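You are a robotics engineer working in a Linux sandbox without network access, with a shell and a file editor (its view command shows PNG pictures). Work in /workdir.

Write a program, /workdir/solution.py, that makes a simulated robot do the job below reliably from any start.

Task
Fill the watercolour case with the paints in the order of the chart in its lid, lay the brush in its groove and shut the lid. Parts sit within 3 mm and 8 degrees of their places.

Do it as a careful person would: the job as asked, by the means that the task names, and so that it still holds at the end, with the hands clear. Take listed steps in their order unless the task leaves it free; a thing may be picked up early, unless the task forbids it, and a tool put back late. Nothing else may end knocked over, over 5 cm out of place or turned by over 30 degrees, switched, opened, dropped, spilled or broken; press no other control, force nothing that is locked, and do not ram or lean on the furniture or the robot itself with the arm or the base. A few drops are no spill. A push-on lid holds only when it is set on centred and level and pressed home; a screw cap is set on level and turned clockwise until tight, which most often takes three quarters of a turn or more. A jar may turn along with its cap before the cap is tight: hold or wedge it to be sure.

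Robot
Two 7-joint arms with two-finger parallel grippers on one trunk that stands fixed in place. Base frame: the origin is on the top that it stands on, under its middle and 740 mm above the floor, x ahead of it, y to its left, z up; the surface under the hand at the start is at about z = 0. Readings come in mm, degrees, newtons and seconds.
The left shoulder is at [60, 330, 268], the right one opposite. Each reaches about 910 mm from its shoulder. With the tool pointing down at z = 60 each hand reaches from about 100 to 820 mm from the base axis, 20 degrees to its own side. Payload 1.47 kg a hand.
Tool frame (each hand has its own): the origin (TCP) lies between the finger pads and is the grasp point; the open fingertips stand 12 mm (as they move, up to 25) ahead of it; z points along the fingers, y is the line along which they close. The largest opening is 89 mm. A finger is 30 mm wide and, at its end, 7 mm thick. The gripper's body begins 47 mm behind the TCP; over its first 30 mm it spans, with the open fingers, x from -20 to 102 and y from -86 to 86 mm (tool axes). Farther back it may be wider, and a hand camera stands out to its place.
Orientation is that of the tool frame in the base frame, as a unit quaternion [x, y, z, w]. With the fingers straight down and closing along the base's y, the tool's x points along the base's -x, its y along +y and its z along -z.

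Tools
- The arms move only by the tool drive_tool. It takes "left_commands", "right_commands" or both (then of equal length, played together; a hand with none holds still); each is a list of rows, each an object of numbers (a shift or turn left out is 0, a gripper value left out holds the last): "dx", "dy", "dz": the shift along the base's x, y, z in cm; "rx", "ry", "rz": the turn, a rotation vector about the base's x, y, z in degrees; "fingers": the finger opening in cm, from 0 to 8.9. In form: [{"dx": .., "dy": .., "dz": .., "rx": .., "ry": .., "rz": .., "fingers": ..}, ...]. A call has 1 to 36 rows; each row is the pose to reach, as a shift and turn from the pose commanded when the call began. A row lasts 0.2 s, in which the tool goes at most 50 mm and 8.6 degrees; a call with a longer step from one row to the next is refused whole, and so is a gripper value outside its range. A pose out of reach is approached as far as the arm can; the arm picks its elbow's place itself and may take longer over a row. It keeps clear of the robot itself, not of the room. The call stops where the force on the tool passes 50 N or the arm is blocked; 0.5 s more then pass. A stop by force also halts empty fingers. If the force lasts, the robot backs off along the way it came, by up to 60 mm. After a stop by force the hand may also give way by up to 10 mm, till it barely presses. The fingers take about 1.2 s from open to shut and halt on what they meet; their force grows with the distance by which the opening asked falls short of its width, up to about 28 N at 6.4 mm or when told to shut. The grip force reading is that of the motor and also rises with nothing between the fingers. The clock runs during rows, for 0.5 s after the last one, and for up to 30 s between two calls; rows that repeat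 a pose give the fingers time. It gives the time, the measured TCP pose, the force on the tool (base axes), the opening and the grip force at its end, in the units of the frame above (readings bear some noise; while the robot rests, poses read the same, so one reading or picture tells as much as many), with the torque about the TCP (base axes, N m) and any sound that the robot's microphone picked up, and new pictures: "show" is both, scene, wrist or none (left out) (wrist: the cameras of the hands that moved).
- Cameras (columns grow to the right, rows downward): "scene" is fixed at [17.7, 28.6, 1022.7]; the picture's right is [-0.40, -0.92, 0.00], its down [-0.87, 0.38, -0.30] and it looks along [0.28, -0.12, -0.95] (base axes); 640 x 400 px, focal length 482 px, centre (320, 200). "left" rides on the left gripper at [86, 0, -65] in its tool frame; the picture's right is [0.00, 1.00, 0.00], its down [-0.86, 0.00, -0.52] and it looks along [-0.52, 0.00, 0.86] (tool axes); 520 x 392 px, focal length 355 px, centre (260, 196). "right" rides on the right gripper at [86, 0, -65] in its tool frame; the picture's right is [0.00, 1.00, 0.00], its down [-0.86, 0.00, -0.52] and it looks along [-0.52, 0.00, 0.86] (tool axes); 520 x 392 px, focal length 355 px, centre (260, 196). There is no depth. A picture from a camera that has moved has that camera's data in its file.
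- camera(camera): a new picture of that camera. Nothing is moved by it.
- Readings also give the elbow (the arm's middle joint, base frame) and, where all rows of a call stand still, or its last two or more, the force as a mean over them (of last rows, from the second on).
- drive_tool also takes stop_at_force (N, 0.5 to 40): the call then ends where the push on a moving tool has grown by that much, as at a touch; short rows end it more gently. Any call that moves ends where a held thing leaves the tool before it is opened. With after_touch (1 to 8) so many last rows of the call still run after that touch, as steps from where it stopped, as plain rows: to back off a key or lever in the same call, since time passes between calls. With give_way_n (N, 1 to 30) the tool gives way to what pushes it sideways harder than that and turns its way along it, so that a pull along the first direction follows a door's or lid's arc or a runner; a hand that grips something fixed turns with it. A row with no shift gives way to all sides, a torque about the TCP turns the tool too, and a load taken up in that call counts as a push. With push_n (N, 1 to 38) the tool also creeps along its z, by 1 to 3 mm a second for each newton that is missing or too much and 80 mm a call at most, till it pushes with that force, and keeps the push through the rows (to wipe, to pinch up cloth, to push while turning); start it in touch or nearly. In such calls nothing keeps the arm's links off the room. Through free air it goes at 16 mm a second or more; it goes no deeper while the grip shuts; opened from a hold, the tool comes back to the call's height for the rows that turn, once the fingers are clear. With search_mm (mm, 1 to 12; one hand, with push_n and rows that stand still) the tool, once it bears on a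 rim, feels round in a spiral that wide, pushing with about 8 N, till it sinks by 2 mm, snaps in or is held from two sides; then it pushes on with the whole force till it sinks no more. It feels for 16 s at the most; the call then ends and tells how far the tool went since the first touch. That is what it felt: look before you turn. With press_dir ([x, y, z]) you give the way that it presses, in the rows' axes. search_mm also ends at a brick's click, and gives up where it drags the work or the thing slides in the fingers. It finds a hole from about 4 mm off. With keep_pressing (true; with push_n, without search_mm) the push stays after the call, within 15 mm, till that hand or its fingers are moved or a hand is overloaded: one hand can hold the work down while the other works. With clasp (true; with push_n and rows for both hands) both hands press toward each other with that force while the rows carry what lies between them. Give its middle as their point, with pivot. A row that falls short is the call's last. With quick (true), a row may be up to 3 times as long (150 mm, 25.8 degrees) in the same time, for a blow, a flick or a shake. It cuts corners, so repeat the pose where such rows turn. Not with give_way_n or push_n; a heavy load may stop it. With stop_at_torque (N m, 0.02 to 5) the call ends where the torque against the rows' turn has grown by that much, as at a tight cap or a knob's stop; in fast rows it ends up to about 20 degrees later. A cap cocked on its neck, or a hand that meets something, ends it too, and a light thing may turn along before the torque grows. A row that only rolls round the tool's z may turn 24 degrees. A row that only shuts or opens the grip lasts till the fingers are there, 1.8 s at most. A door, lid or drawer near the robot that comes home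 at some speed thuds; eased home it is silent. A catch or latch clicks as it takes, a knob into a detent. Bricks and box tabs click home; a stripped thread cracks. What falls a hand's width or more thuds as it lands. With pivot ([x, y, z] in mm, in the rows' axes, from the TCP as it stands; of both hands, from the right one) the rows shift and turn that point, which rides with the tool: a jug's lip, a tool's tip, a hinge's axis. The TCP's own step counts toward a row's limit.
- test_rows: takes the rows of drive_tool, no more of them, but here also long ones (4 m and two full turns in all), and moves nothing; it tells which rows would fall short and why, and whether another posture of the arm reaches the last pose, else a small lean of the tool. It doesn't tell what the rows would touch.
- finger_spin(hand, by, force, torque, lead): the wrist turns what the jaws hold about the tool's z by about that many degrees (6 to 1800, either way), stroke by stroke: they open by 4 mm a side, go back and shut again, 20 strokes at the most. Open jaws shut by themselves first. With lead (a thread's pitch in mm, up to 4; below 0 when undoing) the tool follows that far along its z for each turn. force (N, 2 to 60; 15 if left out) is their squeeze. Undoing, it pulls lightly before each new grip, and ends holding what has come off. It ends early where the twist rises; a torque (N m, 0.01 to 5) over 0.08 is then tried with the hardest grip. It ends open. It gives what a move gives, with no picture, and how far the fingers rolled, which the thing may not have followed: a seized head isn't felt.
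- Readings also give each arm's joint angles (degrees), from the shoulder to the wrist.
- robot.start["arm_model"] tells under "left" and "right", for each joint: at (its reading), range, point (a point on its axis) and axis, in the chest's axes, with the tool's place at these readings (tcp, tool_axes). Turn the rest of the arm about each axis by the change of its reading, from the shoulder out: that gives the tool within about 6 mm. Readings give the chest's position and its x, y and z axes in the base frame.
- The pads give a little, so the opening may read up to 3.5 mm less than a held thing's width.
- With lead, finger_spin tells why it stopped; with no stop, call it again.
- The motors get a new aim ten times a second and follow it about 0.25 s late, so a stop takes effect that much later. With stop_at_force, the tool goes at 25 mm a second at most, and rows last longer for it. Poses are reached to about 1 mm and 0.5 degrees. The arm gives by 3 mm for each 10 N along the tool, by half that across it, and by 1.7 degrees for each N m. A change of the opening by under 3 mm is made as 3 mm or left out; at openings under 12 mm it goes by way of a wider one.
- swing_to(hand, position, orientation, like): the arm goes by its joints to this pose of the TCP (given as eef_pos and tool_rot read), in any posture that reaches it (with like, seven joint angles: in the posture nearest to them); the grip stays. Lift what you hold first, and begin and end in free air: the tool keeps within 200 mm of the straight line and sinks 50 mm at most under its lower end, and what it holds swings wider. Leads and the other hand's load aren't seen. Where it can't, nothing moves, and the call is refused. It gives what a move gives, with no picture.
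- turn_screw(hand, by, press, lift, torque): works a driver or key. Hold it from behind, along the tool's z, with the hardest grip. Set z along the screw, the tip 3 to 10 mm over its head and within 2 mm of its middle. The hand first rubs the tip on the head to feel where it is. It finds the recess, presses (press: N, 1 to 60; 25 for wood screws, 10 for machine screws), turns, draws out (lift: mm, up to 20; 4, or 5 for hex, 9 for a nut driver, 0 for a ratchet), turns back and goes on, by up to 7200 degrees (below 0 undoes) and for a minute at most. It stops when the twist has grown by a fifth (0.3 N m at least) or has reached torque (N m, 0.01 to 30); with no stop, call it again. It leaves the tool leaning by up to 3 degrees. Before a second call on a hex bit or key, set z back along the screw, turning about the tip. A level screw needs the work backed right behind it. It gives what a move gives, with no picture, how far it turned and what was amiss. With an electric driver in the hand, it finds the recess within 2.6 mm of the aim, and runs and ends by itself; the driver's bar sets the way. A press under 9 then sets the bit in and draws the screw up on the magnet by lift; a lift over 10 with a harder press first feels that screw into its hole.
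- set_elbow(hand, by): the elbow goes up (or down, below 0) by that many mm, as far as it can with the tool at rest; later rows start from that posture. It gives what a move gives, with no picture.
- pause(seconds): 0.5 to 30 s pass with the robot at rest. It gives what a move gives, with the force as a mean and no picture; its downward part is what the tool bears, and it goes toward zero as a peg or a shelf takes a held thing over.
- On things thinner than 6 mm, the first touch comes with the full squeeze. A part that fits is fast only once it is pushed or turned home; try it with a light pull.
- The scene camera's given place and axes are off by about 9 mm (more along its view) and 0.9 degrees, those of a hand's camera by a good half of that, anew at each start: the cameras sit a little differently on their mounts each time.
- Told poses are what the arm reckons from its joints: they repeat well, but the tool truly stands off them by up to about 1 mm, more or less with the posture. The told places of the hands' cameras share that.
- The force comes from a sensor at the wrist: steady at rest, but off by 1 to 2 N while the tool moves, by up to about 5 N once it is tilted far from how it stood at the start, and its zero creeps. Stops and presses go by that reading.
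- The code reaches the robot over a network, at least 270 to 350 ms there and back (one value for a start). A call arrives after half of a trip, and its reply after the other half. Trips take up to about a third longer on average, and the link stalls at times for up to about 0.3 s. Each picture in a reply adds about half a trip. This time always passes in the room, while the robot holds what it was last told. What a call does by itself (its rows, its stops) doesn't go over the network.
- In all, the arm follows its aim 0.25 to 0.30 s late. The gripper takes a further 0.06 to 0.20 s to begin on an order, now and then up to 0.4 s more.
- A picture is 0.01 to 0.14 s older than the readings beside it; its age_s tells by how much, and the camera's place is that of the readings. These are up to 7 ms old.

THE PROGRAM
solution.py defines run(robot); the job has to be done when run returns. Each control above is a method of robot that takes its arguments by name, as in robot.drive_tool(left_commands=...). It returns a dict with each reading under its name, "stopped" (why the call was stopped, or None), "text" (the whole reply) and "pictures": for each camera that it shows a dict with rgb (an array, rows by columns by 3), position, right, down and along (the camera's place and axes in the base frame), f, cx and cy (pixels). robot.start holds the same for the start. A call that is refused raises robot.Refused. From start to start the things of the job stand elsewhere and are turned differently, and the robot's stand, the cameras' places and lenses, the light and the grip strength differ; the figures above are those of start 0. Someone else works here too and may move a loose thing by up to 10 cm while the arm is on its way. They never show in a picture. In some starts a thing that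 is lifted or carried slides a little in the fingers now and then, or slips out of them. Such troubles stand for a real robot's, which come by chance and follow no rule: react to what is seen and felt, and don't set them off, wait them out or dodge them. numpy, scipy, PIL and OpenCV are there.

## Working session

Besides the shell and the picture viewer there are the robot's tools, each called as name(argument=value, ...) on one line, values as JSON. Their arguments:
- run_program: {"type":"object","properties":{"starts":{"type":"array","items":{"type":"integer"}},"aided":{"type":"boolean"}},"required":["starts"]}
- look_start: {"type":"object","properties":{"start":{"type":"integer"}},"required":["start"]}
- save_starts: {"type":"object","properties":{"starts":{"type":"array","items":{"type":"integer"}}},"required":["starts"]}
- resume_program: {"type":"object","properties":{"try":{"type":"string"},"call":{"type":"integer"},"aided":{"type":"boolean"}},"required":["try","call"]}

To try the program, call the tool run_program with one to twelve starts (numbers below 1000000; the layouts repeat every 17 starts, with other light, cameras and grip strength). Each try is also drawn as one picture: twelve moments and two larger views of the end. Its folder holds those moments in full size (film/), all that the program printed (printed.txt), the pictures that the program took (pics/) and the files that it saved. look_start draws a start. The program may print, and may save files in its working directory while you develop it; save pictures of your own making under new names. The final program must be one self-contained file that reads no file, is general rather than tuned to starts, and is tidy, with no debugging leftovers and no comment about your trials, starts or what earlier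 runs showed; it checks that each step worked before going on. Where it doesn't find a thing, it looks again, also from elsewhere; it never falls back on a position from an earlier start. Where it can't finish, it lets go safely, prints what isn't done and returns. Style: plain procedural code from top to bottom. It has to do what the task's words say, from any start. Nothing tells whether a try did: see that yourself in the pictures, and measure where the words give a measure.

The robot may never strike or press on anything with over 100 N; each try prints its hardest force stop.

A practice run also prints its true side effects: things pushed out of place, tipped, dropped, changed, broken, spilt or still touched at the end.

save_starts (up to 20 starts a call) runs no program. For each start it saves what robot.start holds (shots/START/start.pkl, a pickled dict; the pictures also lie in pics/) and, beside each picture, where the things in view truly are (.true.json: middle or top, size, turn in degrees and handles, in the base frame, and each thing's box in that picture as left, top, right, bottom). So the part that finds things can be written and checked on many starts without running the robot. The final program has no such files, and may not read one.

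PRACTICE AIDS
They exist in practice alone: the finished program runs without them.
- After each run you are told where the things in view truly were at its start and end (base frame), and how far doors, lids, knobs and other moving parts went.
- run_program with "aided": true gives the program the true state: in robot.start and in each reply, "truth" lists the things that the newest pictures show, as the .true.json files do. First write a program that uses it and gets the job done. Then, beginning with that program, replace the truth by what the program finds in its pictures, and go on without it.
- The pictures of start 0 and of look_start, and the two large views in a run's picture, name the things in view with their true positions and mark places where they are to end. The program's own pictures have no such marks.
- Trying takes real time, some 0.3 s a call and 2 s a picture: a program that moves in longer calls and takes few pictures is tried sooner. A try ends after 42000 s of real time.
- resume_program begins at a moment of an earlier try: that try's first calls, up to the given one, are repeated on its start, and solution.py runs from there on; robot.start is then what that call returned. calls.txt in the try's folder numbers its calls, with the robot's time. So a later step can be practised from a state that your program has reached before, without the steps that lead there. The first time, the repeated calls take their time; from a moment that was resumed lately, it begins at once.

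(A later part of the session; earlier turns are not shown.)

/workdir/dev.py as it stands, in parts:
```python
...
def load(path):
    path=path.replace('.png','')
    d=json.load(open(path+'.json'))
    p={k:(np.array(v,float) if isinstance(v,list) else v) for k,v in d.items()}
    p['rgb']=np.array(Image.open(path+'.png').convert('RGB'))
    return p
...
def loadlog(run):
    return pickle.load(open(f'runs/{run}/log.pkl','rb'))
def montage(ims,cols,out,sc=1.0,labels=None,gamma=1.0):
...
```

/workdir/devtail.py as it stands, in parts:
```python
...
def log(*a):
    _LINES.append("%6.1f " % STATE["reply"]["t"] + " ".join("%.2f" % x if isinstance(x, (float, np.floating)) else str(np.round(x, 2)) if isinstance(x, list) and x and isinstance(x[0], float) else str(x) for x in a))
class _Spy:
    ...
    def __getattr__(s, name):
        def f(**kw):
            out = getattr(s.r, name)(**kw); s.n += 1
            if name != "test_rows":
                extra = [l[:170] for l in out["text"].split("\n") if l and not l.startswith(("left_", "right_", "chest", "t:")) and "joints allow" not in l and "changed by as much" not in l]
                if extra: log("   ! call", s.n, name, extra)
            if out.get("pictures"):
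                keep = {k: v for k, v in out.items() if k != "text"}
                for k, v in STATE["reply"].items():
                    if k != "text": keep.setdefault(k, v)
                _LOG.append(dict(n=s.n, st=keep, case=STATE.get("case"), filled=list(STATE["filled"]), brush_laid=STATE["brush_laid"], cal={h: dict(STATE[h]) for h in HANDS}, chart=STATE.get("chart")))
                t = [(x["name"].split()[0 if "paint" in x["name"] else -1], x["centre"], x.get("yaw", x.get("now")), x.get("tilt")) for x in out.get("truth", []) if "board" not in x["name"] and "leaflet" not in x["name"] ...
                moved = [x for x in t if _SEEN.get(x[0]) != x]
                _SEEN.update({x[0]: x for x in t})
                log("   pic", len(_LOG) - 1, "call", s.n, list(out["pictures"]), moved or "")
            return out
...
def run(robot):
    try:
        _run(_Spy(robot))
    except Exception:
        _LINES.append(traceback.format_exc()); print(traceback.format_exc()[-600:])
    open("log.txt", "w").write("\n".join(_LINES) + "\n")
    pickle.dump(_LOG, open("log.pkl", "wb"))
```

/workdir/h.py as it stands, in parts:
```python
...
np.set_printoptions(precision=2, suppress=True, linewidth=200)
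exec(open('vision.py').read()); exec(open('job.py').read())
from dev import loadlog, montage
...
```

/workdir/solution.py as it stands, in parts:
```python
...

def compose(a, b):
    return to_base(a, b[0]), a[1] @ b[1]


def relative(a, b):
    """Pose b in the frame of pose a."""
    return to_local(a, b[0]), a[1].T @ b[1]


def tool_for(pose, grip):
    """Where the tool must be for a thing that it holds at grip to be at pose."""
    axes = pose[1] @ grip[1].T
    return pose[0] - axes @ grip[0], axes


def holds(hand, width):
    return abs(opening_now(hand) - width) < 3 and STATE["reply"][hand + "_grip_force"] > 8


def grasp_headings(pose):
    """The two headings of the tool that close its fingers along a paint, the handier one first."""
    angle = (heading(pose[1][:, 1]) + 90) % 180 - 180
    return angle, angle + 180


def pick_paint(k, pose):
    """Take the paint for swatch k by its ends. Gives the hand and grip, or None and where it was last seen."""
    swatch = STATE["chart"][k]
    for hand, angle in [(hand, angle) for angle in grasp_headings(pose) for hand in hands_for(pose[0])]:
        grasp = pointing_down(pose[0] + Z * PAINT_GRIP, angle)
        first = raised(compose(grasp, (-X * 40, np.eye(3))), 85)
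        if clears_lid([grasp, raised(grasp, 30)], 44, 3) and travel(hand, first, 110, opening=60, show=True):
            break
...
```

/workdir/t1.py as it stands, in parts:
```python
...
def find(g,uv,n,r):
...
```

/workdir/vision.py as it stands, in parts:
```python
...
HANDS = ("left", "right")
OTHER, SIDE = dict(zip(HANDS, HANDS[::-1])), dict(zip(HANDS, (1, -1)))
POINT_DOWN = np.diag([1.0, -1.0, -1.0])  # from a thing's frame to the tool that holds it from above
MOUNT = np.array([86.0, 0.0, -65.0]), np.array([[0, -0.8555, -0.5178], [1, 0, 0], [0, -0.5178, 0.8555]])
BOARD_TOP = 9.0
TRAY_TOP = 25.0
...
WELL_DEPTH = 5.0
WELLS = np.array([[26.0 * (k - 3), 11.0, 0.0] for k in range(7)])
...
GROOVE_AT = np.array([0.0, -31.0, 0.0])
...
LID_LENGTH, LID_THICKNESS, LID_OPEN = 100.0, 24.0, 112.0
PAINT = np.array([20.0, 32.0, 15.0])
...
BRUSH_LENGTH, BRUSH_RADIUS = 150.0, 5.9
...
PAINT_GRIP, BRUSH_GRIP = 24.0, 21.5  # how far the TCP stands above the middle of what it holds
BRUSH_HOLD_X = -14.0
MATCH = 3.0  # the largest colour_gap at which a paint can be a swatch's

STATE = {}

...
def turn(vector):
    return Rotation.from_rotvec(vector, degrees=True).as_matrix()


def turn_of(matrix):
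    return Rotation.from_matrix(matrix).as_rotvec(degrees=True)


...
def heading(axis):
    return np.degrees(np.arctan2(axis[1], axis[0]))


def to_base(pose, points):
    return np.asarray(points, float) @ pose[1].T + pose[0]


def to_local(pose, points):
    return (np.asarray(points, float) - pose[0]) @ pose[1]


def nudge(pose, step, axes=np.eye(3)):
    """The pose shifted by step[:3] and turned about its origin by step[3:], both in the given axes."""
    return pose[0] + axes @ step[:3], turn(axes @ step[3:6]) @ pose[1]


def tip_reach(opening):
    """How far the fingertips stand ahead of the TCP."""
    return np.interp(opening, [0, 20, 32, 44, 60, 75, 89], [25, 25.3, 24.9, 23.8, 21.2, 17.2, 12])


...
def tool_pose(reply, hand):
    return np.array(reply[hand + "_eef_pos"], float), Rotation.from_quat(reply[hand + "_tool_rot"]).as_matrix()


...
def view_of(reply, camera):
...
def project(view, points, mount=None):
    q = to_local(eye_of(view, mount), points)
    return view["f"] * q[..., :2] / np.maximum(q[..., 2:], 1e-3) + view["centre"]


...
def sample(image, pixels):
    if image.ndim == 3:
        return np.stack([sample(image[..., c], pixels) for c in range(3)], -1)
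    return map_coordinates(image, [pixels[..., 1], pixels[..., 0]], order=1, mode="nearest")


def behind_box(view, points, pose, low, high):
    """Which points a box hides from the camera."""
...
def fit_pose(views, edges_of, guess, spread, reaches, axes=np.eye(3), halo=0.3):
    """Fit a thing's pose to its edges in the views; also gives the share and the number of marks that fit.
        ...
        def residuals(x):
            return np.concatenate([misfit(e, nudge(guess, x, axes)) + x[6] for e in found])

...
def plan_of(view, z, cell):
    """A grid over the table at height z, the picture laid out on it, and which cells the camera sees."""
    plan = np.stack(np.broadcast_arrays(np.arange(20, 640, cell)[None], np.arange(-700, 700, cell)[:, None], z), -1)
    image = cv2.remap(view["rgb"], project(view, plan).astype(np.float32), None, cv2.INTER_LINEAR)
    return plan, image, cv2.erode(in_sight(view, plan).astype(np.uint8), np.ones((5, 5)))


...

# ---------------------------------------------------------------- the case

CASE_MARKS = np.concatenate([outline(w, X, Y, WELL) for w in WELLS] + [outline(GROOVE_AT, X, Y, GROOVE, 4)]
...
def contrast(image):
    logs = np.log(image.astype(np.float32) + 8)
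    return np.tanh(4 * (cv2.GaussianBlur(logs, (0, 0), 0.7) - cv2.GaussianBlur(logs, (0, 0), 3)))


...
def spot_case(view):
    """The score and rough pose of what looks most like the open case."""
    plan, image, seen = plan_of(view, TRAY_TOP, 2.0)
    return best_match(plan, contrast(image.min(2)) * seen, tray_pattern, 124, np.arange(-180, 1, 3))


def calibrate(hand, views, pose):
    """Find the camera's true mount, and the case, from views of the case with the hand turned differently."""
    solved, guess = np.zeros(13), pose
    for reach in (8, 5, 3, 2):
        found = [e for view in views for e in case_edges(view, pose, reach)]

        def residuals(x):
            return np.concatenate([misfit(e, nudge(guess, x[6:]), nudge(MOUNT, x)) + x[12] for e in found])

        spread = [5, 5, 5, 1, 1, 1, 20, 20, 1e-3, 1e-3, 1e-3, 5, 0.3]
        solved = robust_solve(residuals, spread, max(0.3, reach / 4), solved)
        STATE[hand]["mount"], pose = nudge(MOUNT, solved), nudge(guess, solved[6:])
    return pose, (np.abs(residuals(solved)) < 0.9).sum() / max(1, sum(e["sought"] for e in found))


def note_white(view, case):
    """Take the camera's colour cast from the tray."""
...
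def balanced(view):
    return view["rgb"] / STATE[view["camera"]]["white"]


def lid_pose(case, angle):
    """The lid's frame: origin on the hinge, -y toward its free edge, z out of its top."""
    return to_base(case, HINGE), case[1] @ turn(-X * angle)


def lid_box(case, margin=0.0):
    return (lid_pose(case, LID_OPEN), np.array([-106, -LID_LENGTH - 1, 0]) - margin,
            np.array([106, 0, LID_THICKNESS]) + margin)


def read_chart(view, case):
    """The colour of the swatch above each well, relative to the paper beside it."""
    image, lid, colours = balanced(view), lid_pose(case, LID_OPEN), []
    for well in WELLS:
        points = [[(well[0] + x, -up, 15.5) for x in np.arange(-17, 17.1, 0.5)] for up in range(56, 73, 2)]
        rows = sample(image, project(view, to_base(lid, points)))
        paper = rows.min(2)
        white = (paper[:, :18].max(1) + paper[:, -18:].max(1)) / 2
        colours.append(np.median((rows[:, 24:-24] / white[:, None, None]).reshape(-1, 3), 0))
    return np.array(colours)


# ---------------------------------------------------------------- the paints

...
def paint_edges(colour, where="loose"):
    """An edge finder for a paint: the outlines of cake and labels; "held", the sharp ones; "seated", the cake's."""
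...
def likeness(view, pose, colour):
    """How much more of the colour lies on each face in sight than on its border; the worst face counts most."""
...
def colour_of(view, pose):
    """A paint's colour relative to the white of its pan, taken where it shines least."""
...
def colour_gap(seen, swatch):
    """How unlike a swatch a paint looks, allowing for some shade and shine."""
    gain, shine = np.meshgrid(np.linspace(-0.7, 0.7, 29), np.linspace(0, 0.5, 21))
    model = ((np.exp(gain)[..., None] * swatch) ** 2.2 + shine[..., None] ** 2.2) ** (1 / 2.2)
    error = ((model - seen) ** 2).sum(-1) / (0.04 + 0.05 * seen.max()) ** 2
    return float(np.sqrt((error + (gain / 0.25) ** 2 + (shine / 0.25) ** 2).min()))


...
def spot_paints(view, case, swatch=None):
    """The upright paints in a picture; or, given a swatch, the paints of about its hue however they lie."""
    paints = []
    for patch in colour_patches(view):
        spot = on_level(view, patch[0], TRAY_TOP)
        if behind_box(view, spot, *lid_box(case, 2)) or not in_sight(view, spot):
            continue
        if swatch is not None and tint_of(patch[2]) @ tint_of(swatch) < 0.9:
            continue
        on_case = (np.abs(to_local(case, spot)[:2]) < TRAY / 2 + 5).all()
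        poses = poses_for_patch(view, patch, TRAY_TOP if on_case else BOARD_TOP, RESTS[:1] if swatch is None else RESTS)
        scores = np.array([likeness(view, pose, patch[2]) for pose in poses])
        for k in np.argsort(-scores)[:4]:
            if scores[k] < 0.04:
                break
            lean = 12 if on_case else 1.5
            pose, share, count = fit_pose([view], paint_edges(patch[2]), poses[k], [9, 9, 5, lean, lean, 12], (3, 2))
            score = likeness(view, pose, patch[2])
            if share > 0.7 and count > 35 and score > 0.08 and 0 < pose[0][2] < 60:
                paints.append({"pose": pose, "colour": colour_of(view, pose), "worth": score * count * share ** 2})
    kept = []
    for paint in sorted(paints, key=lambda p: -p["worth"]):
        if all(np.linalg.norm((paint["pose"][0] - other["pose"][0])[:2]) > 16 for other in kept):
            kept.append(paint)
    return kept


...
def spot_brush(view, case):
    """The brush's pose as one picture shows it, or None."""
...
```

View /workdir/v/a.png

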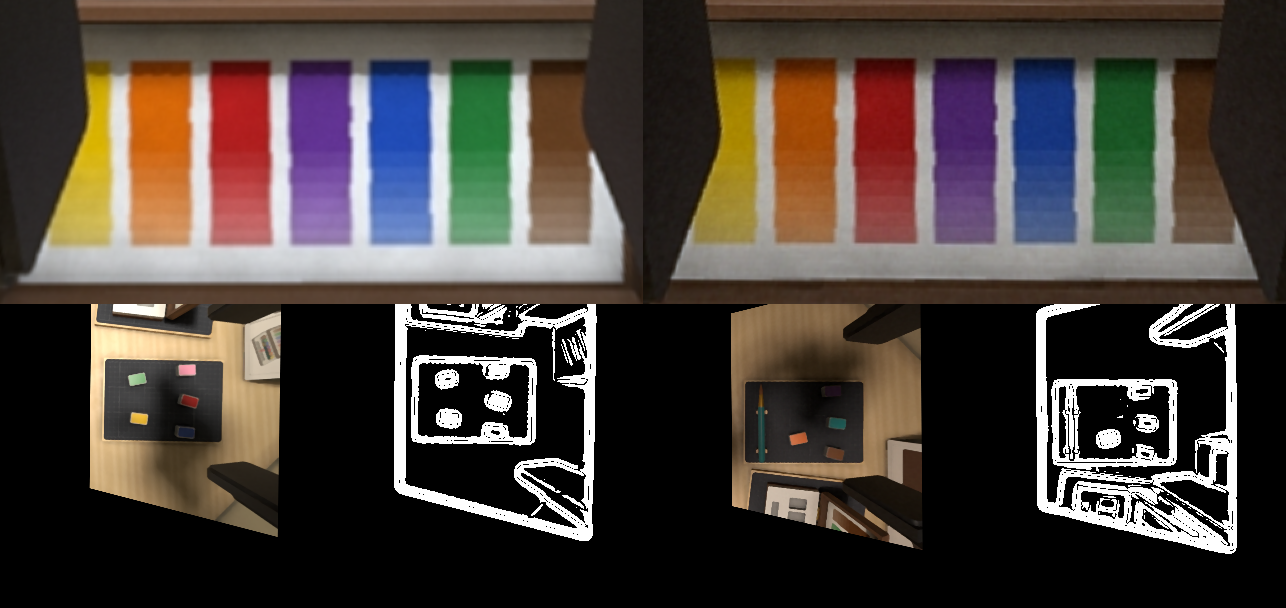

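```bash
cd /workdir; cp job.py job_v1.py; cp vision.py vision_v1.py; python3 - <<'E'
s=open('vision.py').read()
old=s[s.index('def read_chart('):s.index('# ---------------------------------------------------------------- the paints')]
new='''def read_chart(view, case):
    """The colour of the swatch above each well, relative to the paper beside it."""
    image, lid, colours = balanced(view), lid_pose(case, LID_OPEN), []
    for well in WELLS:
        points = [[(well[0] + x, -up, 15.5) for x in np.arange(-17, 17.1, 0.5)] for up in range(56, 73, 2)]
        rows = sample(image, project(view, to_base(lid, points)))
        paper = np.stack([rows[:, :18].min(2).max(1), rows[:, -18:].min(2).max(1)])
        white = np.where(paper.min(0) > 0.75 * paper.max(0), paper.mean(0), paper.max(0))
        colours.append(np.median((rows[:, 24:-24] / white[:, None, None]).reshape(-1, 3), 0))
    return np.array(colours)


'''
s=s.replace(old,new)
s=s.replace('''BRUSH_HOLD_X = -14.0
''','''BRUSH_HOLD_X = -14.0
PAINT_SEATS = [(well + Z * (PAINT[2] / 2 - WELL_DEPTH), np.eye(3)) for well in WELLS]
BRUSH_SEAT = GROOVE_AT + Z * 0.4, np.eye(3)
''')
s=s.replace('''def tip_reach(opening):''','''def compose(a, b):
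    return to_base(a, b[0]), a[1] @ b[1]


def relative(a, b):
    """Pose b in the frame of pose a."""
    return to_local(a, b[0]), a[1].T @ b[1]


def moved(pose, shift):
    """The pose shifted along its own axes."""
    return to_base(pose, shift), pose[1]


def raised(pose, by):
    return pose[0] + Z * by, pose[1]


def at_height(pose, z):
    return raised(pose, z - pose[0][2])


def gap_between(a, b):
    return np.linalg.norm(a[0] - b[0]), np.linalg.norm(turn_of(a[1] @ b[1].T))


def apart(a, b):
    """The level distance between two poses."""
    return np.linalg.norm((a[0] - b[0])[:2])


def tip_reach(opening):''')
old=s[s.index('            lean = 12 if on_case else 1.5'):s.index('    kept = []')]
new='''            for lean, trust in ((1.5, 1.0), (15, 0.8)):
                spread = [9, 9, 5, lean, lean, 12]
                pose, share, count = fit_pose([view], paint_edges(patch[2]), poses[k], spread, (3, 2))
                score = likeness(view, pose, patch[2])
                if share > 0.7 and count > 35 and score > 0.08 and -5 < pose[0][2] < 60:
                    worth = trust * score * count * share ** 2
                    paints.append({"pose": pose, "colour": colour_of(view, pose), "worth": worth})
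                if share > 0.95:
                    break
'''
s=s.replace(old,new)
s=s.replace('''        if all(np.linalg.norm((paint["pose"][0] - other["pose"][0])[:2]) > 16 for other in kept):''','''        if all(apart(paint["pose"], other["pose"]) > 16 for other in kept):''')
s=s.replace('''# ---------------------------------------------------------------- the case
''','''def bare_spot(view, near):
    """A place near a point with nothing on or round it."""
    smooth = cv2.medianBlur(view["rgb"].astype(np.uint8), 5)
    plan, image, seen = plan_of(dict(view, rgb=smooth), BOARD_TOP, 2.0)
    bare = seen * (np.abs(contrast(image.max(2))) < 0.4) * ~behind_box(view, plan, *lid_box(STATE["case"], 20))
    room = 2 * cv2.distanceTransform(bare.astype(np.uint8), cv2.DIST_L2, 3)
    distance = np.linalg.norm((plan - near)[..., :2], axis=2)
    score = np.where(distance < 170, np.minimum(room, 48) - 0.05 * distance, -99)
    return plan[np.unravel_index(score.argmax(), score.shape)]


# ---------------------------------------------------------------- the case
''')
open('vision.py','w').write(s)
E
cat > job.py <<'E'


# ---------------------------------------------------------------- moving

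def heading_and_lean(hand, axes):
    """A tool's heading, counted so that turning between two never crosses the wrist's stop, and its lean."""
    least = -245 if hand == "left" else -195
    across = axes[:, 1]
    angle = (heading(across) + 90 - least) % 360 + least
    return angle, turn(-Z * angle) @ axes


def steps_through(hand, start, poses, stride):
    """Poses from start through the given ones, close enough together to be rows."""
    steps = []
    for goal in poses:
        (a, lean_a), (b, lean_b) = heading_and_lean(hand, start[1]), heading_and_lean(hand, goal[1])
        tilt = turn_of(lean_b @ lean_a.T)
        count = max(1, np.linalg.norm(goal[0] - start[0]) / stride, (abs(b - a) + np.linalg.norm(tilt)) / 7.5)
        for f in np.linspace(0, 1, int(np.ceil(count)) + 1)[1:]:
            steps.append((start[0] + f * (goal[0] - start[0]), turn(Z * (a + f * (b - a))) @ turn(f * tilt) @ lean_a))
        start = goal
    return steps


def row_for(start, pose, opening=None):
    shift, spin = (pose[0] - start[0]) / 10, turn_of(pose[1] @ start[1].T)
    row = dict(zip(("dx", "dy", "dz", "rx", "ry", "rz"), map(float, np.r_[shift, spin])))
    return row if opening is None else dict(row, fingers=float(opening) / 10)


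def tool_now(hand):
    return tool_pose(STATE["reply"], hand)


def opening_now(hand):
    return STATE["reply"][hand + "_width"]


def holds(hand):
    """Whether the fingers are shut on a thing as wide as the one that they took."""
    width = STATE[hand]["load"]
    return bool(width) and -4 < opening_now(hand) - width < 2 and STATE["reply"][hand + "_grip_force"] > 8


def drive(hand, steps, openings, show=False, **options):
    """Play the steps as rows. True if the hand got to the last one."""
    todo = list(zip(steps, openings))
    while todo:
        start, count = STATE[hand]["aim"], 1
        while count < min(36, len(todo)) and gap_between(start, todo[count][0])[1] < 150:
            count += 1
        part, todo = todo[:count], todo[count:]
        if show and not todo:
            options["show"] = "wrist"
        rows = [row_for(start, pose, opening) for pose, opening in part]
        STATE["reply"] = reply = STATE["robot"].drive_tool(**{hand + "_commands": rows}, **options)
        goal, now = part[-1][0], tool_now(hand)
        distance, angle = gap_between(goal, now)
        if reply["stopped"] or distance > 4 or angle > 2.5 or "push_n" in options:
            STATE[hand]["aim"] = now
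            return False
        free = np.linalg.norm(reply[hand + "_force"]) < 2
        STATE[hand]["aim"] = nudge(goal, 0.3 * free * np.r_[now[0] - goal[0], turn_of(now[1] @ goal[1].T)])
    return True


def move(hand, *poses, opening=None, stride=30.0, show=False, **options):
    steps = steps_through(hand, STATE[hand]["aim"], poses, stride)
    steps += steps[-1:] * show
    return drive(hand, steps, [opening] * len(steps), show, **options)


def feel_to(hand, pose, force, stride=4.0, opening=None):
    """Go slowly toward a pose and stop at a touch. Gives the distance that is left."""
    move(hand, pose, opening=opening, stride=stride, stop_at_force=force)
    return gap_between(tool_now(hand), pose)[0]


def lift(hand, by, show=False):
    move(hand, raised(STATE[hand]["aim"], by), show=show)


def grip_shut(hand, width):
    """Shut the fingers on a thing of that width. True if they hold it."""
    drive(hand, [STATE[hand]["aim"]], [max(width - 8, 0)])
    STATE[hand]["load"] = width
    return holds(hand)


def grip_open(hand, opening):
    drive(hand, [STATE[hand]["aim"]], [opening])
    STATE[hand]["load"] = None


def hand_view(hand):
    """The picture that came with the last move, or else a new one."""
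    reply = STATE["reply"]
    if hand not in (reply.get("pictures") or {}):
        reply = dict(reply, pictures=STATE["robot"].camera(camera=hand)["pictures"])
    return view_of(reply, hand)


def can_reach(hand, *poses):
    start = STATE[hand]["aim"]
    steps = steps_through(hand, start, poses, 45.0)
    steps = steps[::-1][::len(steps) // 36 + 1][::-1]
    text = STATE["robot"].test_rows(**{hand + "_commands": [row_for(start, pose) for pose in steps]})["text"]
    log("test_rows", text)
    return "would fall short" not in text


def hand_points(opening):
    """Points on the outside of the fingers, their links, the gripper's body and the camera, in the tool frame."""
    half, tip = opening / 2, tip_reach(opening)
    blocks = [((-15, 0, 15), (-half - 8, 0, half + 8), (tip + 10, tip)),
              ((-15, 15), (-half - 15, half + 15), (tip - 15, tip - 35)),
              ((-12, 12), (-55 - 0.7 * half, 55 + 0.7 * half), (tip - 62, tip - 76)),
              ((-22, 10, 40), (-52, -26, 0, 26, 52), (-47, -75)),
              ((-40, 0, 40), (-50, 0, 50), (-105, -140, -200)),
              ((55, 70, 86, 102), (-17, 0, 17), (-47, -65, -85))]
    if opening < 15:
        blocks.append((range(-60, 91, 15), (0,), (BRUSH_GRIP,)))
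    return np.array([(x, y, z) for xs, ys, zs in blocks for x in xs for y in ys for z in zs], float)


def clears_lid(poses, opening, margin=6.0):
    lid, low, high = lid_box(STATE["case"], margin)
    points = to_local(lid, np.concatenate([to_base(pose, hand_points(opening)) for pose in poses]))
    return not ((points > low) & (points < high)).all(1).any()


def route(hand, goal, height, opening):
    """Waypoints to a pose: up, across at that height at least, and down; round or over the lid if it is in the way."""
    start, case = STATE[hand]["aim"], STATE["case"]
    height = max(height, min(start[0][2], goal[0][2]))

    def in_front(pose):
        x, y, z = to_local(case, pose[0])
        return to_base(case, (x, min(y, -5), z)), pose[1]

    for z, detour in ((height, False), (height, True), (max(height, 175), False)):
        a, b = at_height(start, max(z, start[0][2])), at_height(goal, max(z, goal[0][2]))
        way = [a, in_front(a), in_front(b), b] if detour else [a, b]
        if clears_lid(steps_through(hand, a, way[1:], 10.0), max(opening, opening_now(hand))):
            break
    way = [start] + way + [goal]
    return [b for a, b in zip(way, way[1:]) if b is goal or sum(gap_between(a, b)) > 1]


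def travel(hand, goal, height, opening=None, show=False):
    """Go to a pose in free air, changing the arm's posture if need be. True if the hand got there."""
    STATE[hand]["parked"] = False
    if not STATE[OTHER[hand]]["parked"]:
        park(OTHER[hand])
    if move(hand, *route(hand, goal, height, opening or 0), opening=opening, show=show):
        return True
    if STATE["reply"]["stopped"]:
        return False
    above = at_height(goal, max(goal[0][2], 230))
    lift(hand, max(230 - tool_now(hand)[0][2], 0))
    try:
        STATE["reply"] = STATE["robot"].swing_to(hand=hand, position=above[0].tolist(), like=STATE[hand]["posture"],
                                                 orientation=Rotation.from_matrix(above[1]).as_quat().tolist())
    except STATE["robot"].Refused as refusal:
        log("swing refused", refusal)
        return False
    STATE[hand]["aim"] = tool_now(hand)
    return move(hand, goal, opening=opening, show=show)


def pointing_down(point, angle, lean=0.0):
    """A tool pose with the camera toward that heading; leaning lifts the camera, so it looks more steeply down."""
    return np.array(point, float), turn(Z * angle) @ turn(-Y * lean) @ POINT_DOWN


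def park(hand):
    """Take a hand to its own side, out of the other's way."""
    STATE[hand]["parked"] = True
    spot = STATE["case"][0] + [30, 300 * SIDE[hand], 0]
    move(hand, *route(hand, at_height(pointing_down(spot, -90), 230), 150, 0))


def look_at(hand, point, angle=-180.0, distance=290.0, lean=12.0):
    """A view with that point in its middle, or None if the hand cannot get there."""
    axes = pointing_down(point, angle, lean)[1]
    origin = point - distance * (axes @ MOUNT[1])[:, 2] - axes @ MOUNT[0]
    arrived = travel(hand, (origin, axes), 170, opening=None if holds(hand) else 89, show=True)
    return hand_view(hand) if arrived else None


def hands_for(point):
    return HANDS if point[1] > STATE["case"][0][1] else HANDS[::-1]


def tool_for(pose, grip):
    """Where the tool must be for a thing that it holds at grip to be at pose."""
    axes = pose[1] @ grip[1].T
    return pose[0] - axes @ grip[0], axes


def grip_on(hand, pose, axis):
    """A thing's pose in the hand, once the fingers have centred it and squared that axis to them."""
    origin, axes = relative(tool_now(hand), pose)
    across = axes[:, axis] * np.sign(axes[1, axis])
    return origin * [1, 0, 1], Rotation.align_vectors([Y], [across])[0].as_matrix() @ axes


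def give_up(reason):
    raise RuntimeError(reason)


# ---------------------------------------------------------------- finding things

def search_case(hand):
    """Look for the case with the scene camera, then from above with a hand. Sets its rough pose."""
    score, pose = spot_case(view_of(STATE["robot"].camera(camera="scene"), "scene"))
    log("scene case", score, pose[0])
    spots = [pose[0]] if score > 0.4 else []
    spots += [np.array([x, y, TRAY_TOP]) for x in (330, 230) for y in (0, 200 * SIDE[hand], -200 * SIDE[hand])]
    for spot in spots:
        STATE["case"] = spot, turn(Z * -90)
        view = look_at(hand, spot, distance=380)
        score, pose = spot_case(view) if view else (0, None)
        log("hand case", score, pose and pose[0])
        if score > 0.55:
            STATE["case"] = fit_pose([view], case_edges, pose, [9, 9, 1e-3, 1e-3, 1e-3, 3], (5, 3))[0]
            return
    give_up("the case was not found")


def study_case(hand):
    """View the case from several sides to calibrate the hand's camera; gives the view that faces the chart."""
    for _ in range(3):
        case, views = STATE["case"], []
        along = heading(case[1][:, 0])
        facing = max(along - 90, -180)
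        for point, angle, lean in (((0, -60, 175), facing, 0), ((0, -20, 175), facing, 20),
                                   ((70, -10, 195), along, 0), ((20, -20, 135), along, 0)):
            if travel(hand, pointing_down(to_base(case, point), angle, lean), 160, opening=89, show=True):
                views.append(hand_view(hand))
        score, pose = spot_case(views[0]) if len(views) > 2 else (0, None)
        if score > 0.55 and apart(pose, case) < 25:
            STATE[hand]["mount"] = MOUNT
            pose = calibrate(hand, views, pose)
            shares = [fit_pose([view], case_edges, pose, [0.5, 0.5, 0.5, 0.1, 0.1, 0.2], (2,))[1] for view in views]
            log("calibrated", hand, pose[0], heading(pose[1][:, 0]), STATE[hand]["mount"][0], shares)
            if min(shares) > 0.6:
                STATE["case"], STATE[hand]["posture"] = pose, list(STATE["reply"][hand + "_joint angles"])
                note_white(views[0], pose)
                return views[0]
        search_case(hand)
    give_up("the case could not be measured")


def track_case(view):
    """The case's pose in this view if it is about where it was, else None."""
    for reaches in ((4, 2), (14, 8, 4, 2)):
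        pose, share, count = fit_pose([view], case_edges, STATE["case"], [5, 5, 1, 0.15, 0.15, 3], reaches)
        log("case fit", pose[0] - STATE["case"][0], share, count)
        if share > 0.6 and count > 25:
            STATE["case"] = np.r_[pose[0][:2], TRAY_TOP], turn(Z * heading(pose[1][:, 0]))
            return pose[0], STATE["case"][1]
    return None


def view_case(hand, angle=-180.0):
    """Look at the case afresh from above, wherever it stands now; gives the view."""
    for _ in range(3):
        view = look_at(hand, STATE["case"][0], angle, distance=260)
        if view:
            score, pose = spot_case(view)
            log("view case", score, pose[0])
            if score > 0.45 and apart(pose, STATE["case"]) > 8:
                STATE["case"] = pose
            if track_case(view):
                return view
        search_case(hand)
    give_up("the case was lost")


def views_round(near=None, aslant=False):
    """Views of the table all round the case, those about a point first; aslant, the things' sides show too."""
    middle = STATE["case"][0]
    spots = [middle + [x, y, 0] for x, ys in ((40, (255, -255)), (0, (0,)), (-90, (200, -200)), (130, (200, -200)),
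                                              (20, (390, -390)), (-110, (0,))) for y in ys]
    steep, slanted = [((-180, -90), 12)], [((-90,), -8), ((90,), -8), ((-180,), -8)] * aslant
    looks = []
    if near is not None:
        spots.sort(key=lambda spot: np.linalg.norm(spot - near))
        looks = [(np.r_[near[:2], TRAY_TOP], way) for way in steep + slanted]
    looks += [(spot, way) for way in steep + slanted[:2] for spot in spots]
    for spot, (angles, lean) in looks:
        for hand, angle in [(hand, angle) for angle in angles for hand in hands_for(spot)]:
            view = look_at(hand, spot, angle, lean=lean)
            if view:
                yield view
                break


def survey():
    """Note where the paint for each swatch lies, as far as it is seen. Gives the brush's pose if that is seen."""
    paints, brush, chart = [], None, STATE["chart"]
    for count, view in enumerate(views_round(), 1):
        for paint in spot_paints(view, STATE["case"]):
            others = [p for p in paints if apart(p["pose"], paint["pose"]) > 16]
            if all(p["worth"] < paint["worth"] for p in paints if apart(p["pose"], paint["pose"]) <= 16):
                paints = others + [paint]
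        brush = brush or spot_brush(view, STATE["case"])
        gaps = np.array([[colour_gap(p["colour"], swatch) for p in paints] for swatch in chart]).reshape(len(chart), -1)
        pairs = zip(*linear_sum_assignment(np.minimum(gaps, MATCH + 1)))
        STATE["places"] = {k: paints[j]["pose"] for k, j in pairs if gaps[k, j] < MATCH}
        log("survey", [(p["pose"][0].round(), p["colour"].round(2)) for p in paints], "\n", gaps.round(1), brush and brush[0])
        if count >= 2 and len(STATE["places"]) == len(chart):
            break
    return brush


def paint_in(view, k):
    """The pose of the paint in this view that goes with swatch k, or None."""
    best = MATCH, None
    for paint in spot_paints(view, STATE["case"], STATE["chart"][k]):
        pose, gaps = paint["pose"], [colour_gap(paint["colour"], swatch) for swatch in STATE["chart"]]
        log("seen", k, pose[0], pose[1][2], paint["colour"], np.round(gaps, 1), paint["worth"])
        x, y, z = to_local(STATE["case"], pose[0])
        if any(np.hypot(*(WELLS[j, :2] - (x, y))) < 7 and z < 12 for j in STATE["filled"]):
            continue
        if any(j != k and apart(pose, place) < 10 and gaps[j] < gaps[k] + 1 for j, place in STATE["places"].items()):
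            continue
        if gaps[k] < min(best[0], min(gaps) + 0.7):
            best = gaps[k], pose
    return best[1]


def hunt(find, near, what, aslant=False):
    """Look round until find(view) gives a pose."""
    log("HUNT", what, near)
    for view in views_round(near, aslant):
        pose = find(view)
        if pose:
            return pose
    give_up(what + " was not found")


# ---------------------------------------------------------------- the paints into their wells

def is_upright(pose):
    return pose[1][2, 2] > 0.8


def grasps_for(pose):
    """The ways to take a paint from above, the best first: which of its axes the fingers close along, and the tool's
    pose. A paint that has tipped over is best taken with the hand leaning toward its cake, so as to right it later."""
    grasps = []
    for axis in (1, 0, 2):
        if abs(pose[1][2, axis]) < 0.6:
            first = (heading(pose[1][:, axis]) + 90) % 180 - 180
            for angle in (first, first + 180):
                to_cake = turn(Z * angle)[:, 0] @ pose[1][:, 2]
                rights = not is_upright(pose) and axis != 2 and to_cake > -0.5
                for lean in (-20, 0)[not rights:]:
                    tool = moved(pointing_down(pose[0], angle, lean), -Z * PAINT_GRIP)
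                    grasps.append((not rights, axis, tool))
    return [grasp[1:] for grasp in sorted(grasps, key=lambda grasp: grasp[0])]


def like_grasp(pose, tool):
    """Of the ways to take a paint, the one nearest to that tool pose."""
    return min(grasps_for(pose), key=lambda grasp: gap_between(grasp[1], tool)[1])


def pick_paint(k, pose, misses):
    """Take the paint for swatch k. Gives the hand and the grip; or None and the paint's pose if it is seen elsewhere."""
    swatch = STATE["chart"][k]
    grasps = [(axis, tool) for axis, tool in grasps_for(pose)
              if clears_lid([tool, moved(tool, -Z * 30)], PAINT[axis] + 12, 3)]
    skip = misses // 2 % max(len(grasps), 1)
    for hand, (axis, grasp) in [(h, g) for g in grasps[skip:] + grasps[:skip] for h in hands_for(pose[0])]:
        first = moved(pointing_down(pose[0] + Z * (PAINT_GRIP + 85), heading(grasp[1][:, 0])), -X * 40)
        if travel(hand, first, 110, opening=60, show=True):
            break
    else:
        give_up("paint %d lies out of reach" % (k + 1))
    views = [hand_view(hand)]
    seen = paint_in(views[0], k) or pose
    if apart(seen, pose) > 15 or seen[1][:, 2] @ pose[1][:, 2] < 0.5:
        return None, seen
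    axis, grasp = like_grasp(seen, grasp)
    move(hand, moved(grasp, -Z * 32), opening=PAINT[axis] + 12, show=True)
    views.append(hand_view(hand))
    lean = 1.5 if np.abs(seen[1][2]).max() > 0.997 else 10
    pose, share, _ = fit_pose(views, paint_edges(swatch), seen, [5, 5, 6, lean, lean, 3], (8, 4, 2))
    log("pick fit", pose[0], heading(pose[1][:, 0]), pose[1][2], share, likeness(views[1], pose, swatch))
    if share < 0.6 or likeness(views[1], pose, swatch) < 0.06:
        return None, paint_in(views[1], k)
    axis, grasp = like_grasp(pose, grasp)
    move(hand, moved(grasp, -Z * 14))
    left = feel_to(hand, grasp, 5)
    log("pick left", left)
    if left < 3.5 and grip_shut(hand, PAINT[axis]):
        return hand, grip_on(hand, pose, axis)
    grip_open(hand, PAINT[axis] + 12)
    lift(hand, 45)
    return None, None


def swing_of(grip):
    """How far the hand must lean for the paint in it to be upright."""
    up = grip[1][:, 2]
    return (np.degrees(np.arctan2(up[0], -up[2])) + 135) % 360 - 135 if abs(up[1]) < 0.5 else 0.0


def fits_well(grip):
    """Whether a paint held like this can go into a well: by its ends, and about upright."""
    return abs(grip[1][1, 1]) > 0.9 and abs(swing_of(grip)) < 18


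def measure_grip(view, swatch, grip):
    """Where the held paint sits between the fingers; it may have slid or swung since it was taken."""
    tool = view["tool"]
    for slides, swings in (([0], [0]), (np.arange(-8, 8.1, 2), np.arange(-50, 51, 10))):
        guesses = [compose(tool, nudge(grip, np.array([x, 0, z, 0, swing, 0])))
                   for x in slides for z in slides for swing in swings]
        for guess in sorted(guesses, key=lambda pose: -likeness(view, pose, swatch))[:4]:
            pose, share, count = fit_pose([view], paint_edges(swatch, "held"), guess, [3, 1, 3, 0.2, 8, 0.3],
                                          (5, 3, 2), tool[1], halo=0.05)
            g = relative(tool, pose)
            log("grip", g[0], turn_of(g[1] @ POINT_DOWN), share, count)
            if share > 0.85 and count > 45 and likeness(view, pose, swatch) > 0.05:
                return relative(tool, pose)
    return None


def set_down(hand, lean):
    """Put what the hand holds on a bare place, with the hand leaning that far."""
    near = STATE["case"][0] + [30, 260 * SIDE[hand], 0]
    view = look_at(hand, near, distance=240) or look_at(hand, near, -90, distance=240)
    if view and holds(hand):
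        spot = bare_spot(view, near)
        log("SET DOWN", spot, lean)
        for angle in np.array([-90, -60, -120, -30]) * SIDE[hand] if lean > 20 else (-90, -135):
            low = moved(pointing_down(np.r_[spot[:2], 3], angle, lean), -Z * PAINT_GRIP)
            if can_reach(hand, raised(low, 90), low) and travel(hand, raised(low, 40), 130):
                feel_to(hand, low, 3)
                break
    if holds(hand) and tool_now(hand)[0][2] > 60:
        feel_to(hand, at_height(STATE[hand]["aim"], 20), 3, stride=5)
    grip_open(hand, opening_now(hand) + 14)
    move(hand, moved(STATE[hand]["aim"], -Z * 25), raised(moved(STATE[hand]["aim"], -Z * 25), 50))


def paint_sits(views, k, case):
    """Whether the views show the paint for swatch k down in its well."""
    swatch, seat = STATE["chart"][k], compose(case, PAINT_SEATS[k])
    spread = [3, 3, 0.3, 0.5, 0.5, 4] if len(views) == 1 else [3, 3, 3, 6, 6, 4]
    pose, share, _ = fit_pose(views, paint_edges(swatch, "seated"), seat, spread, (5, 3, 2))
    offset, angle = relative(seat, pose)[0], gap_between(seat, pose)[1]
    gap = min(colour_gap(colour_of(view, pose), swatch) for view in views)
    log("sits", k, offset, turn_of(relative(seat, pose)[1]), share, gap)
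    return share > 0.7 and np.abs(offset).max() < 2.0 and angle < 6 and gap < MATCH + 0.5


def lower_into_well(hand, target, search):
    """Lower the held paint till it bears. True if it went to the bottom of the well."""
    move(hand, raised(target, 8))
    feel_to(hand, raised(target, -3), 5, stride=1.5)
    log("INSERT", to_local((target[0], STATE["case"][1]), tool_now(hand)[0]), STATE["reply"][hand + "_force"])
    if search and holds(hand) and tool_now(hand)[0][2] > target[0][2] + 1.5:
        drive(hand, [STATE[hand]["aim"]] * 2, [None] * 2, push_n=4, search_mm=2, press_dir=[0, 0, -1])
        log("SEARCH", to_local((target[0], STATE["case"][1]), tool_now(hand)[0]), STATE["reply"][hand + "_force"])
    return tool_now(hand)[0][2] < target[0][2] + 1.5


def place_paint(hand, k, grip):
    """Set the held paint into well k. True if it is seen to sit there; else it is put down, or it has fallen."""
    swatch = STATE["chart"][k]
    if grip[1][0, 0] < 0:
        grip = grip[0], grip[1] @ turn(Z * 180)
    for attempt in range(7):
        if not fits_well(grip):
            break
        over = raised(tool_for(compose(STATE["case"], PAINT_SEATS[k]), grip), 18)
        if not travel(hand, over, 82, show=True) or not holds(hand):
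            break
        view = hand_view(hand)
        measured, case = measure_grip(view, swatch, grip), track_case(view)
        if not measured:
            break
        grip = measured
        if not case:
            view_case(hand)
            continue
        target = tool_for(compose(case, PAINT_SEATS[k]), grip)
        if apart(target, over) < 8 and fits_well(grip) and lower_into_well(hand, target, attempt >= 2):
            grip_open(hand, 38)
            lift(hand, 45, show=True)
            view = hand_view(hand)
            STATE["filled"].add(k)
            if paint_sits([view], k, track_case(view) or case):
                return True
            STATE["filled"].discard(k)
            return False
    if holds(hand):
        set_down(hand, np.clip(swing_of(grip), -20, 58))
    return False


def fill_well(k):
    pose, misses = STATE["places"].pop(k, None), 0
    near = compose(STATE["case"], PAINT_SEATS[k])[0]
    for _ in range(14):
        pose = pose or hunt(lambda view: paint_in(view, k), near, "paint %d" % (k + 1), aslant=True)
        hand, result = pick_paint(k, pose, misses)
        if not hand:
            near, pose, misses = pose[0], result, misses + (result is None)
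        elif place_paint(hand, k, result):
            return
        else:
            near, pose, misses = to_base(tool_now(hand), Z * 45), None, 0
    give_up("paint %d could not be set in" % (k + 1))


# ---------------------------------------------------------------- the brush into its groove

def brush_grasp(pose):
    return pointing_down(to_base(pose, X * BRUSH_HOLD_X) + Z * BRUSH_GRIP, heading(pose[1][:, 0]))


def pick_brush(pose):
    """Take the brush by its handle. Gives the hand and the grip; or None and its pose if it is seen elsewhere."""
    for hand in hands_for(pose[0]):
        if travel(hand, moved(brush_grasp(pose), (25, 35, -100)), 110, opening=70, show=True):
            break
    else:
        give_up("the brush lies out of reach")
    views = [hand_view(hand)]
    seen = spot_brush(views[0], STATE["case"]) or pose
    if apart(seen, pose) > 15 or gap_between(brush_grasp(seen), brush_grasp(pose))[1] > 25:
        return None, seen
    move(hand, moved(brush_grasp(seen), (10, -15, -45)), opening=60, show=True)
    views.append(hand_view(hand))
    pose, share, count = fit_pose(views, brush_edges, seen, [5, 5, 10, 1e-3, 4, 3], (14, 8, 4, 2), seen[1], halo=1.0)
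    log("brush fit", pose[0], heading(pose[1][:, 0]), pose[1][2, 0] * 57.3, share, count)
    if share < 0.6:
        return None, None
    grasp = brush_grasp(pose)
    move(hand, raised(grasp, 16), opening=26)
    left = feel_to(hand, grasp, 5)
    log("brush left", left)
    if left < 3.5 and grip_shut(hand, 2 * BRUSH_RADIUS):
        return hand, grip_on(hand, pose, 1)
    grip_open(hand, 26)
    lift(hand, 45)
    return None, None


def measure_brush(view, grip):
    """Where the held brush sits between the fingers."""
    tool, best = view["tool"], (0.0, grip)
    for swing in (0, 8, -8, 16, -16, 26, -26):
        guess = compose(tool, compose((Z * BRUSH_GRIP, turn(Y * swing)), (grip[0] - Z * BRUSH_GRIP, grip[1])))
        pose, share, count = fit_pose([view], brush_edges, guess, [6, 0.5, 1.5, 1e-3, 4, 0.3], (20, 12, 6, 3, 2),
                                      tool[1], halo=1.0)
        log("brush grip", relative(tool, pose)[0], turn_of(relative(tool, pose)[1] @ POINT_DOWN), share, count)
        best = max(best, (share, relative(tool, pose)), key=lambda fit: fit[0])
        if share > 0.55:
            break
    return best[1] if best[0] > 0.4 else grip


def brush_sits(views, case):
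    """Whether the views show the brush down in its groove."""
    seat = compose(case, BRUSH_SEAT)
    spread = [5, 3, 0.3, 1e-3, 0.3, 2] if len(views) == 1 else [5, 3, 3, 1e-3, 3, 2]
    pose, share, _ = fit_pose(views, brush_edges, seat, spread, (8, 4, 2), seat[1], halo=1.0)
    offset = np.abs(relative(seat, pose)[0])
    log("brush sits", relative(seat, pose)[0], turn_of(relative(seat, pose)[1]), share)
    return share > 0.55 and (offset < [2.8, 2.0, 1.5]).all() and gap_between(seat, pose)[1] < 1.5


def place_brush(hand, grip):
    """Lay the held brush into its groove. True if it is seen to lie there."""
    for _ in range(4):
        over = raised(tool_for(compose(STATE["case"], BRUSH_SEAT), grip), 22)
        if not travel(hand, over, 90, show=True) or not holds(hand):
            break
        view = hand_view(hand)
        grip, case = measure_brush(view, grip), track_case(view)
        if not case:
            view_case(hand)
            continue
        target = tool_for(compose(case, BRUSH_SEAT), grip)
        if apart(target, over) < 6 and gap_between(target, over)[1] < 4:
            move(hand, raised(target, 10))
            log("brush in", feel_to(hand, target, 3, stride=1.5))
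            lift(hand, 0.7)
            grip_open(hand, 19)
            lift(hand, 45)
            STATE["brush_laid"] = True
            view = view_case(hand)
            STATE["brush_laid"] = brush_sits([view], STATE["case"])
            return STATE["brush_laid"]
    if holds(hand):
        set_down(hand, 0)
    return False


def lay_brush(pose):
    near = STATE["case"][0]
    for _ in range(10):
        pose = pose or hunt(lambda view: spot_brush(view, STATE["case"]), near, "the brush")
        hand, result = pick_brush(pose)
        if not hand:
            near, pose = pose[0], result
        elif place_brush(hand, result):
            return
        else:
            near, pose = tool_now(hand)[0], None
    give_up("the brush could not be laid in")


def check_tray(hand):
    """Look at the filled tray from two sides, and set right whatever does not sit in its place."""
    for _ in range(3):
        views = [view_case(hand, angle) for angle in (-180, -90)]
        case = fit_pose(views, case_edges, STATE["case"], [2, 2, 1, 0.15, 0.15, 1], (3, 2))[0]
        amiss = [k for k in range(len(WELLS)) if not paint_sits(views, k, case)]
        STATE["brush_laid"] = brush_sits(views, case)
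        if not amiss and STATE["brush_laid"]:
            return
        for k in amiss:
            STATE["filled"].discard(k)
            fill_well(k)
        if not STATE["brush_laid"]:
            lay_brush(None)
    give_up("not everything sits in its place")


# ---------------------------------------------------------------- the lid

def astride_lid(case, angle):
    """The tool pose and opening with one finger under the lid's free edge and the other loosely behind it."""
    lean = np.clip(90 - angle, -15, 35)
    slant = np.radians(abs(90 - angle - lean))
    opening = LID_THICKNESS / np.cos(slant) + 12 * np.tan(slant) + 9
    axes = case[1] @ turn(X * lean) @ POINT_DOWN
    edge = to_base(lid_pose(case, angle), (0, -LID_LENGTH - 1, 0))
    slack, depth = np.interp(angle, [40, 90], [0.5, 4]), np.interp(angle, [10, 60], [10, 14])
    return (edge - axes @ [0, opening / 2 - slack, tip_reach(opening) - depth], axes), opening


def ease_lid_down(hand):
    """Draw the lid forward and lower it on a finger, then slip the finger out."""
    poses, openings = zip(*[astride_lid(STATE["case"], angle) for angle in np.linspace(LID_OPEN, 9, 36)])
    if not travel(hand, moved(poses[0], -Z * 35), 170, opening=openings[0] + 10):
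        return
    can_reach(hand, *poses[::5])
    if feel_to(hand, poses[0], 4, opening=openings[0] + 6) < 4:
        log("arc", drive(hand, poses, openings, stop_at_force=20), STATE["reply"][hand + "_force"])
        move(hand, moved(STATE[hand]["aim"], Y * 10), stride=1.0)
    back = moved(STATE[hand]["aim"], -Z * 40)
    move(hand, back, raised(back, 25))


def press_lid(hand):
    """Press on the lid's top. True if it stands at the height of a shut lid."""
    case = STATE["case"]
    top = pointing_down(to_base(case, (0, -28, LID_THICKNESS + tip_reach(20))), heading(case[1][:, 0]))
    travel(hand, raised(top, 25), 100, opening=20)
    feel_to(hand, raised(top, -12), 8, stride=2.5)
    height = tool_now(hand)[0][2] - top[0][2]
    log("lid top", height, STATE["reply"][hand + "_force"])
    lift(hand, 60, show=True)
    return -9 < height < 1


# ---------------------------------------------------------------- the job

def left_to_do():
    things = ["paint %d" % (k + 1) for k in range(len(WELLS)) if k not in STATE["filled"]]
    return ", ".join(things + ["the brush"] * (not STATE["brush_laid"]) + ["the lid"])


def run(robot):
    STATE.clear()
    STATE.update(robot=robot, reply=robot.start, filled=set(), brush_laid=False)
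    for hand in HANDS:
        STATE[hand] = {"mount": MOUNT, "white": np.ones(3, np.float32), "aim": tool_now(hand), "parked": True,
                       "posture": list(robot.start[hand + "_joint angles"]), "load": None}
    try:
        search_case("left")
        charts = [read_chart(study_case(hand), STATE["case"]) for hand in HANDS]
        STATE["chart"] = np.mean(charts, 0)
        log("chart", STATE["chart"].T)
        brush = survey()
        for k in range(len(WELLS)):
            fill_well(k)
        lay_brush(brush)
        far_hand = "left" if STATE["case"][0][1] < 0 else "right"  # the nearer arm cannot fold up enough
        check_tray(far_hand)
        for hand in (far_hand, far_hand, OTHER[far_hand]):
            ease_lid_down(hand)
            if press_lid(hand):
                break
            view_case(hand)
        else:
            give_up("the lid would not shut")
    except (RuntimeError, robot.Refused) as trouble:
        print("Stopped: %s. Not done: %s." % (trouble, left_to_do()))
    for hand in HANDS:
        if holds(hand):
            set_down(hand, 0)
        park(hand)
E
python3 - <<'E'
s=open('/workdir/vision.py').read()
s=s.replace('''    return pose, (np.abs(residuals(solved)) < 0.9).sum() / max(1, sum(e["sought"] for e in found))


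def note_white''','''    return pose


def note_white''')
open('/workdir/vision.py','w').write(s)
s=open('/workdir/devtail.py').read()
s=s.replace('''pickle.dump(_LOG, open("log.pkl", "wb"))''','''for e in _LOG:
        for p in e["st"]["pictures"].values():
            p["rgb"] = cv2.imencode(".png", np.asarray(p["rgb"]))[1]
    pickle.dump(_LOG, open("log.pkl", "wb"))''').replace('keep = {k: v for k, v in out.items() if k != "text"}','keep = {k: v for k, v in out.items() if k != "text"}; keep["pictures"] = {k: dict(v) for k, v in out["pictures"].items()}').replace('''if extra: log(''','''if out.get("stopped"): extra.append("STOPPED " + str(out["stopped"])[:100])
                if extra: log(''')
open('/workdir/devtail.py','w').write(s)
s=open('/workdir/dev.py').read()
s=s.replace('''    return pickle.load(open(f'runs/{run}/log.pkl','rb'))''','''    import glob
    L=pickle.load(open(glob.glob(f'runs/{run}*')[0]+'/log.pkl','rb'))
    for e in L:
        for p in e['st']['pictures'].values():
            if p['rgb'].ndim<3: p['rgb']=cv2.imdecode(p['rgb'],-1)
    return L''')
open('/workdir/dev.py','w').write(s)
E
echo 'cat vision.py job.py devtail.py > solution.py; python3 -m pyflakes solution.py 2>/dev/null; python3 -c "import solution"' > b.sh; sh b.sh; python3 -c "
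from scipy.spatial.transform import Rotation; import scipy; print(scipy.__version__, Rotation.align_vectors([[0,1,0]],[[0.1,1,0.1]])[0].as_rotvec(degrees=True))"; df -h /workdir | tail -1; du -sh runs/005_start1
```

```text
1.16.1 [-5.69183268  0.          5.69183268]
/dev/vda        252G  1.6G   80G   2% /
59M	runs/005_start1
```

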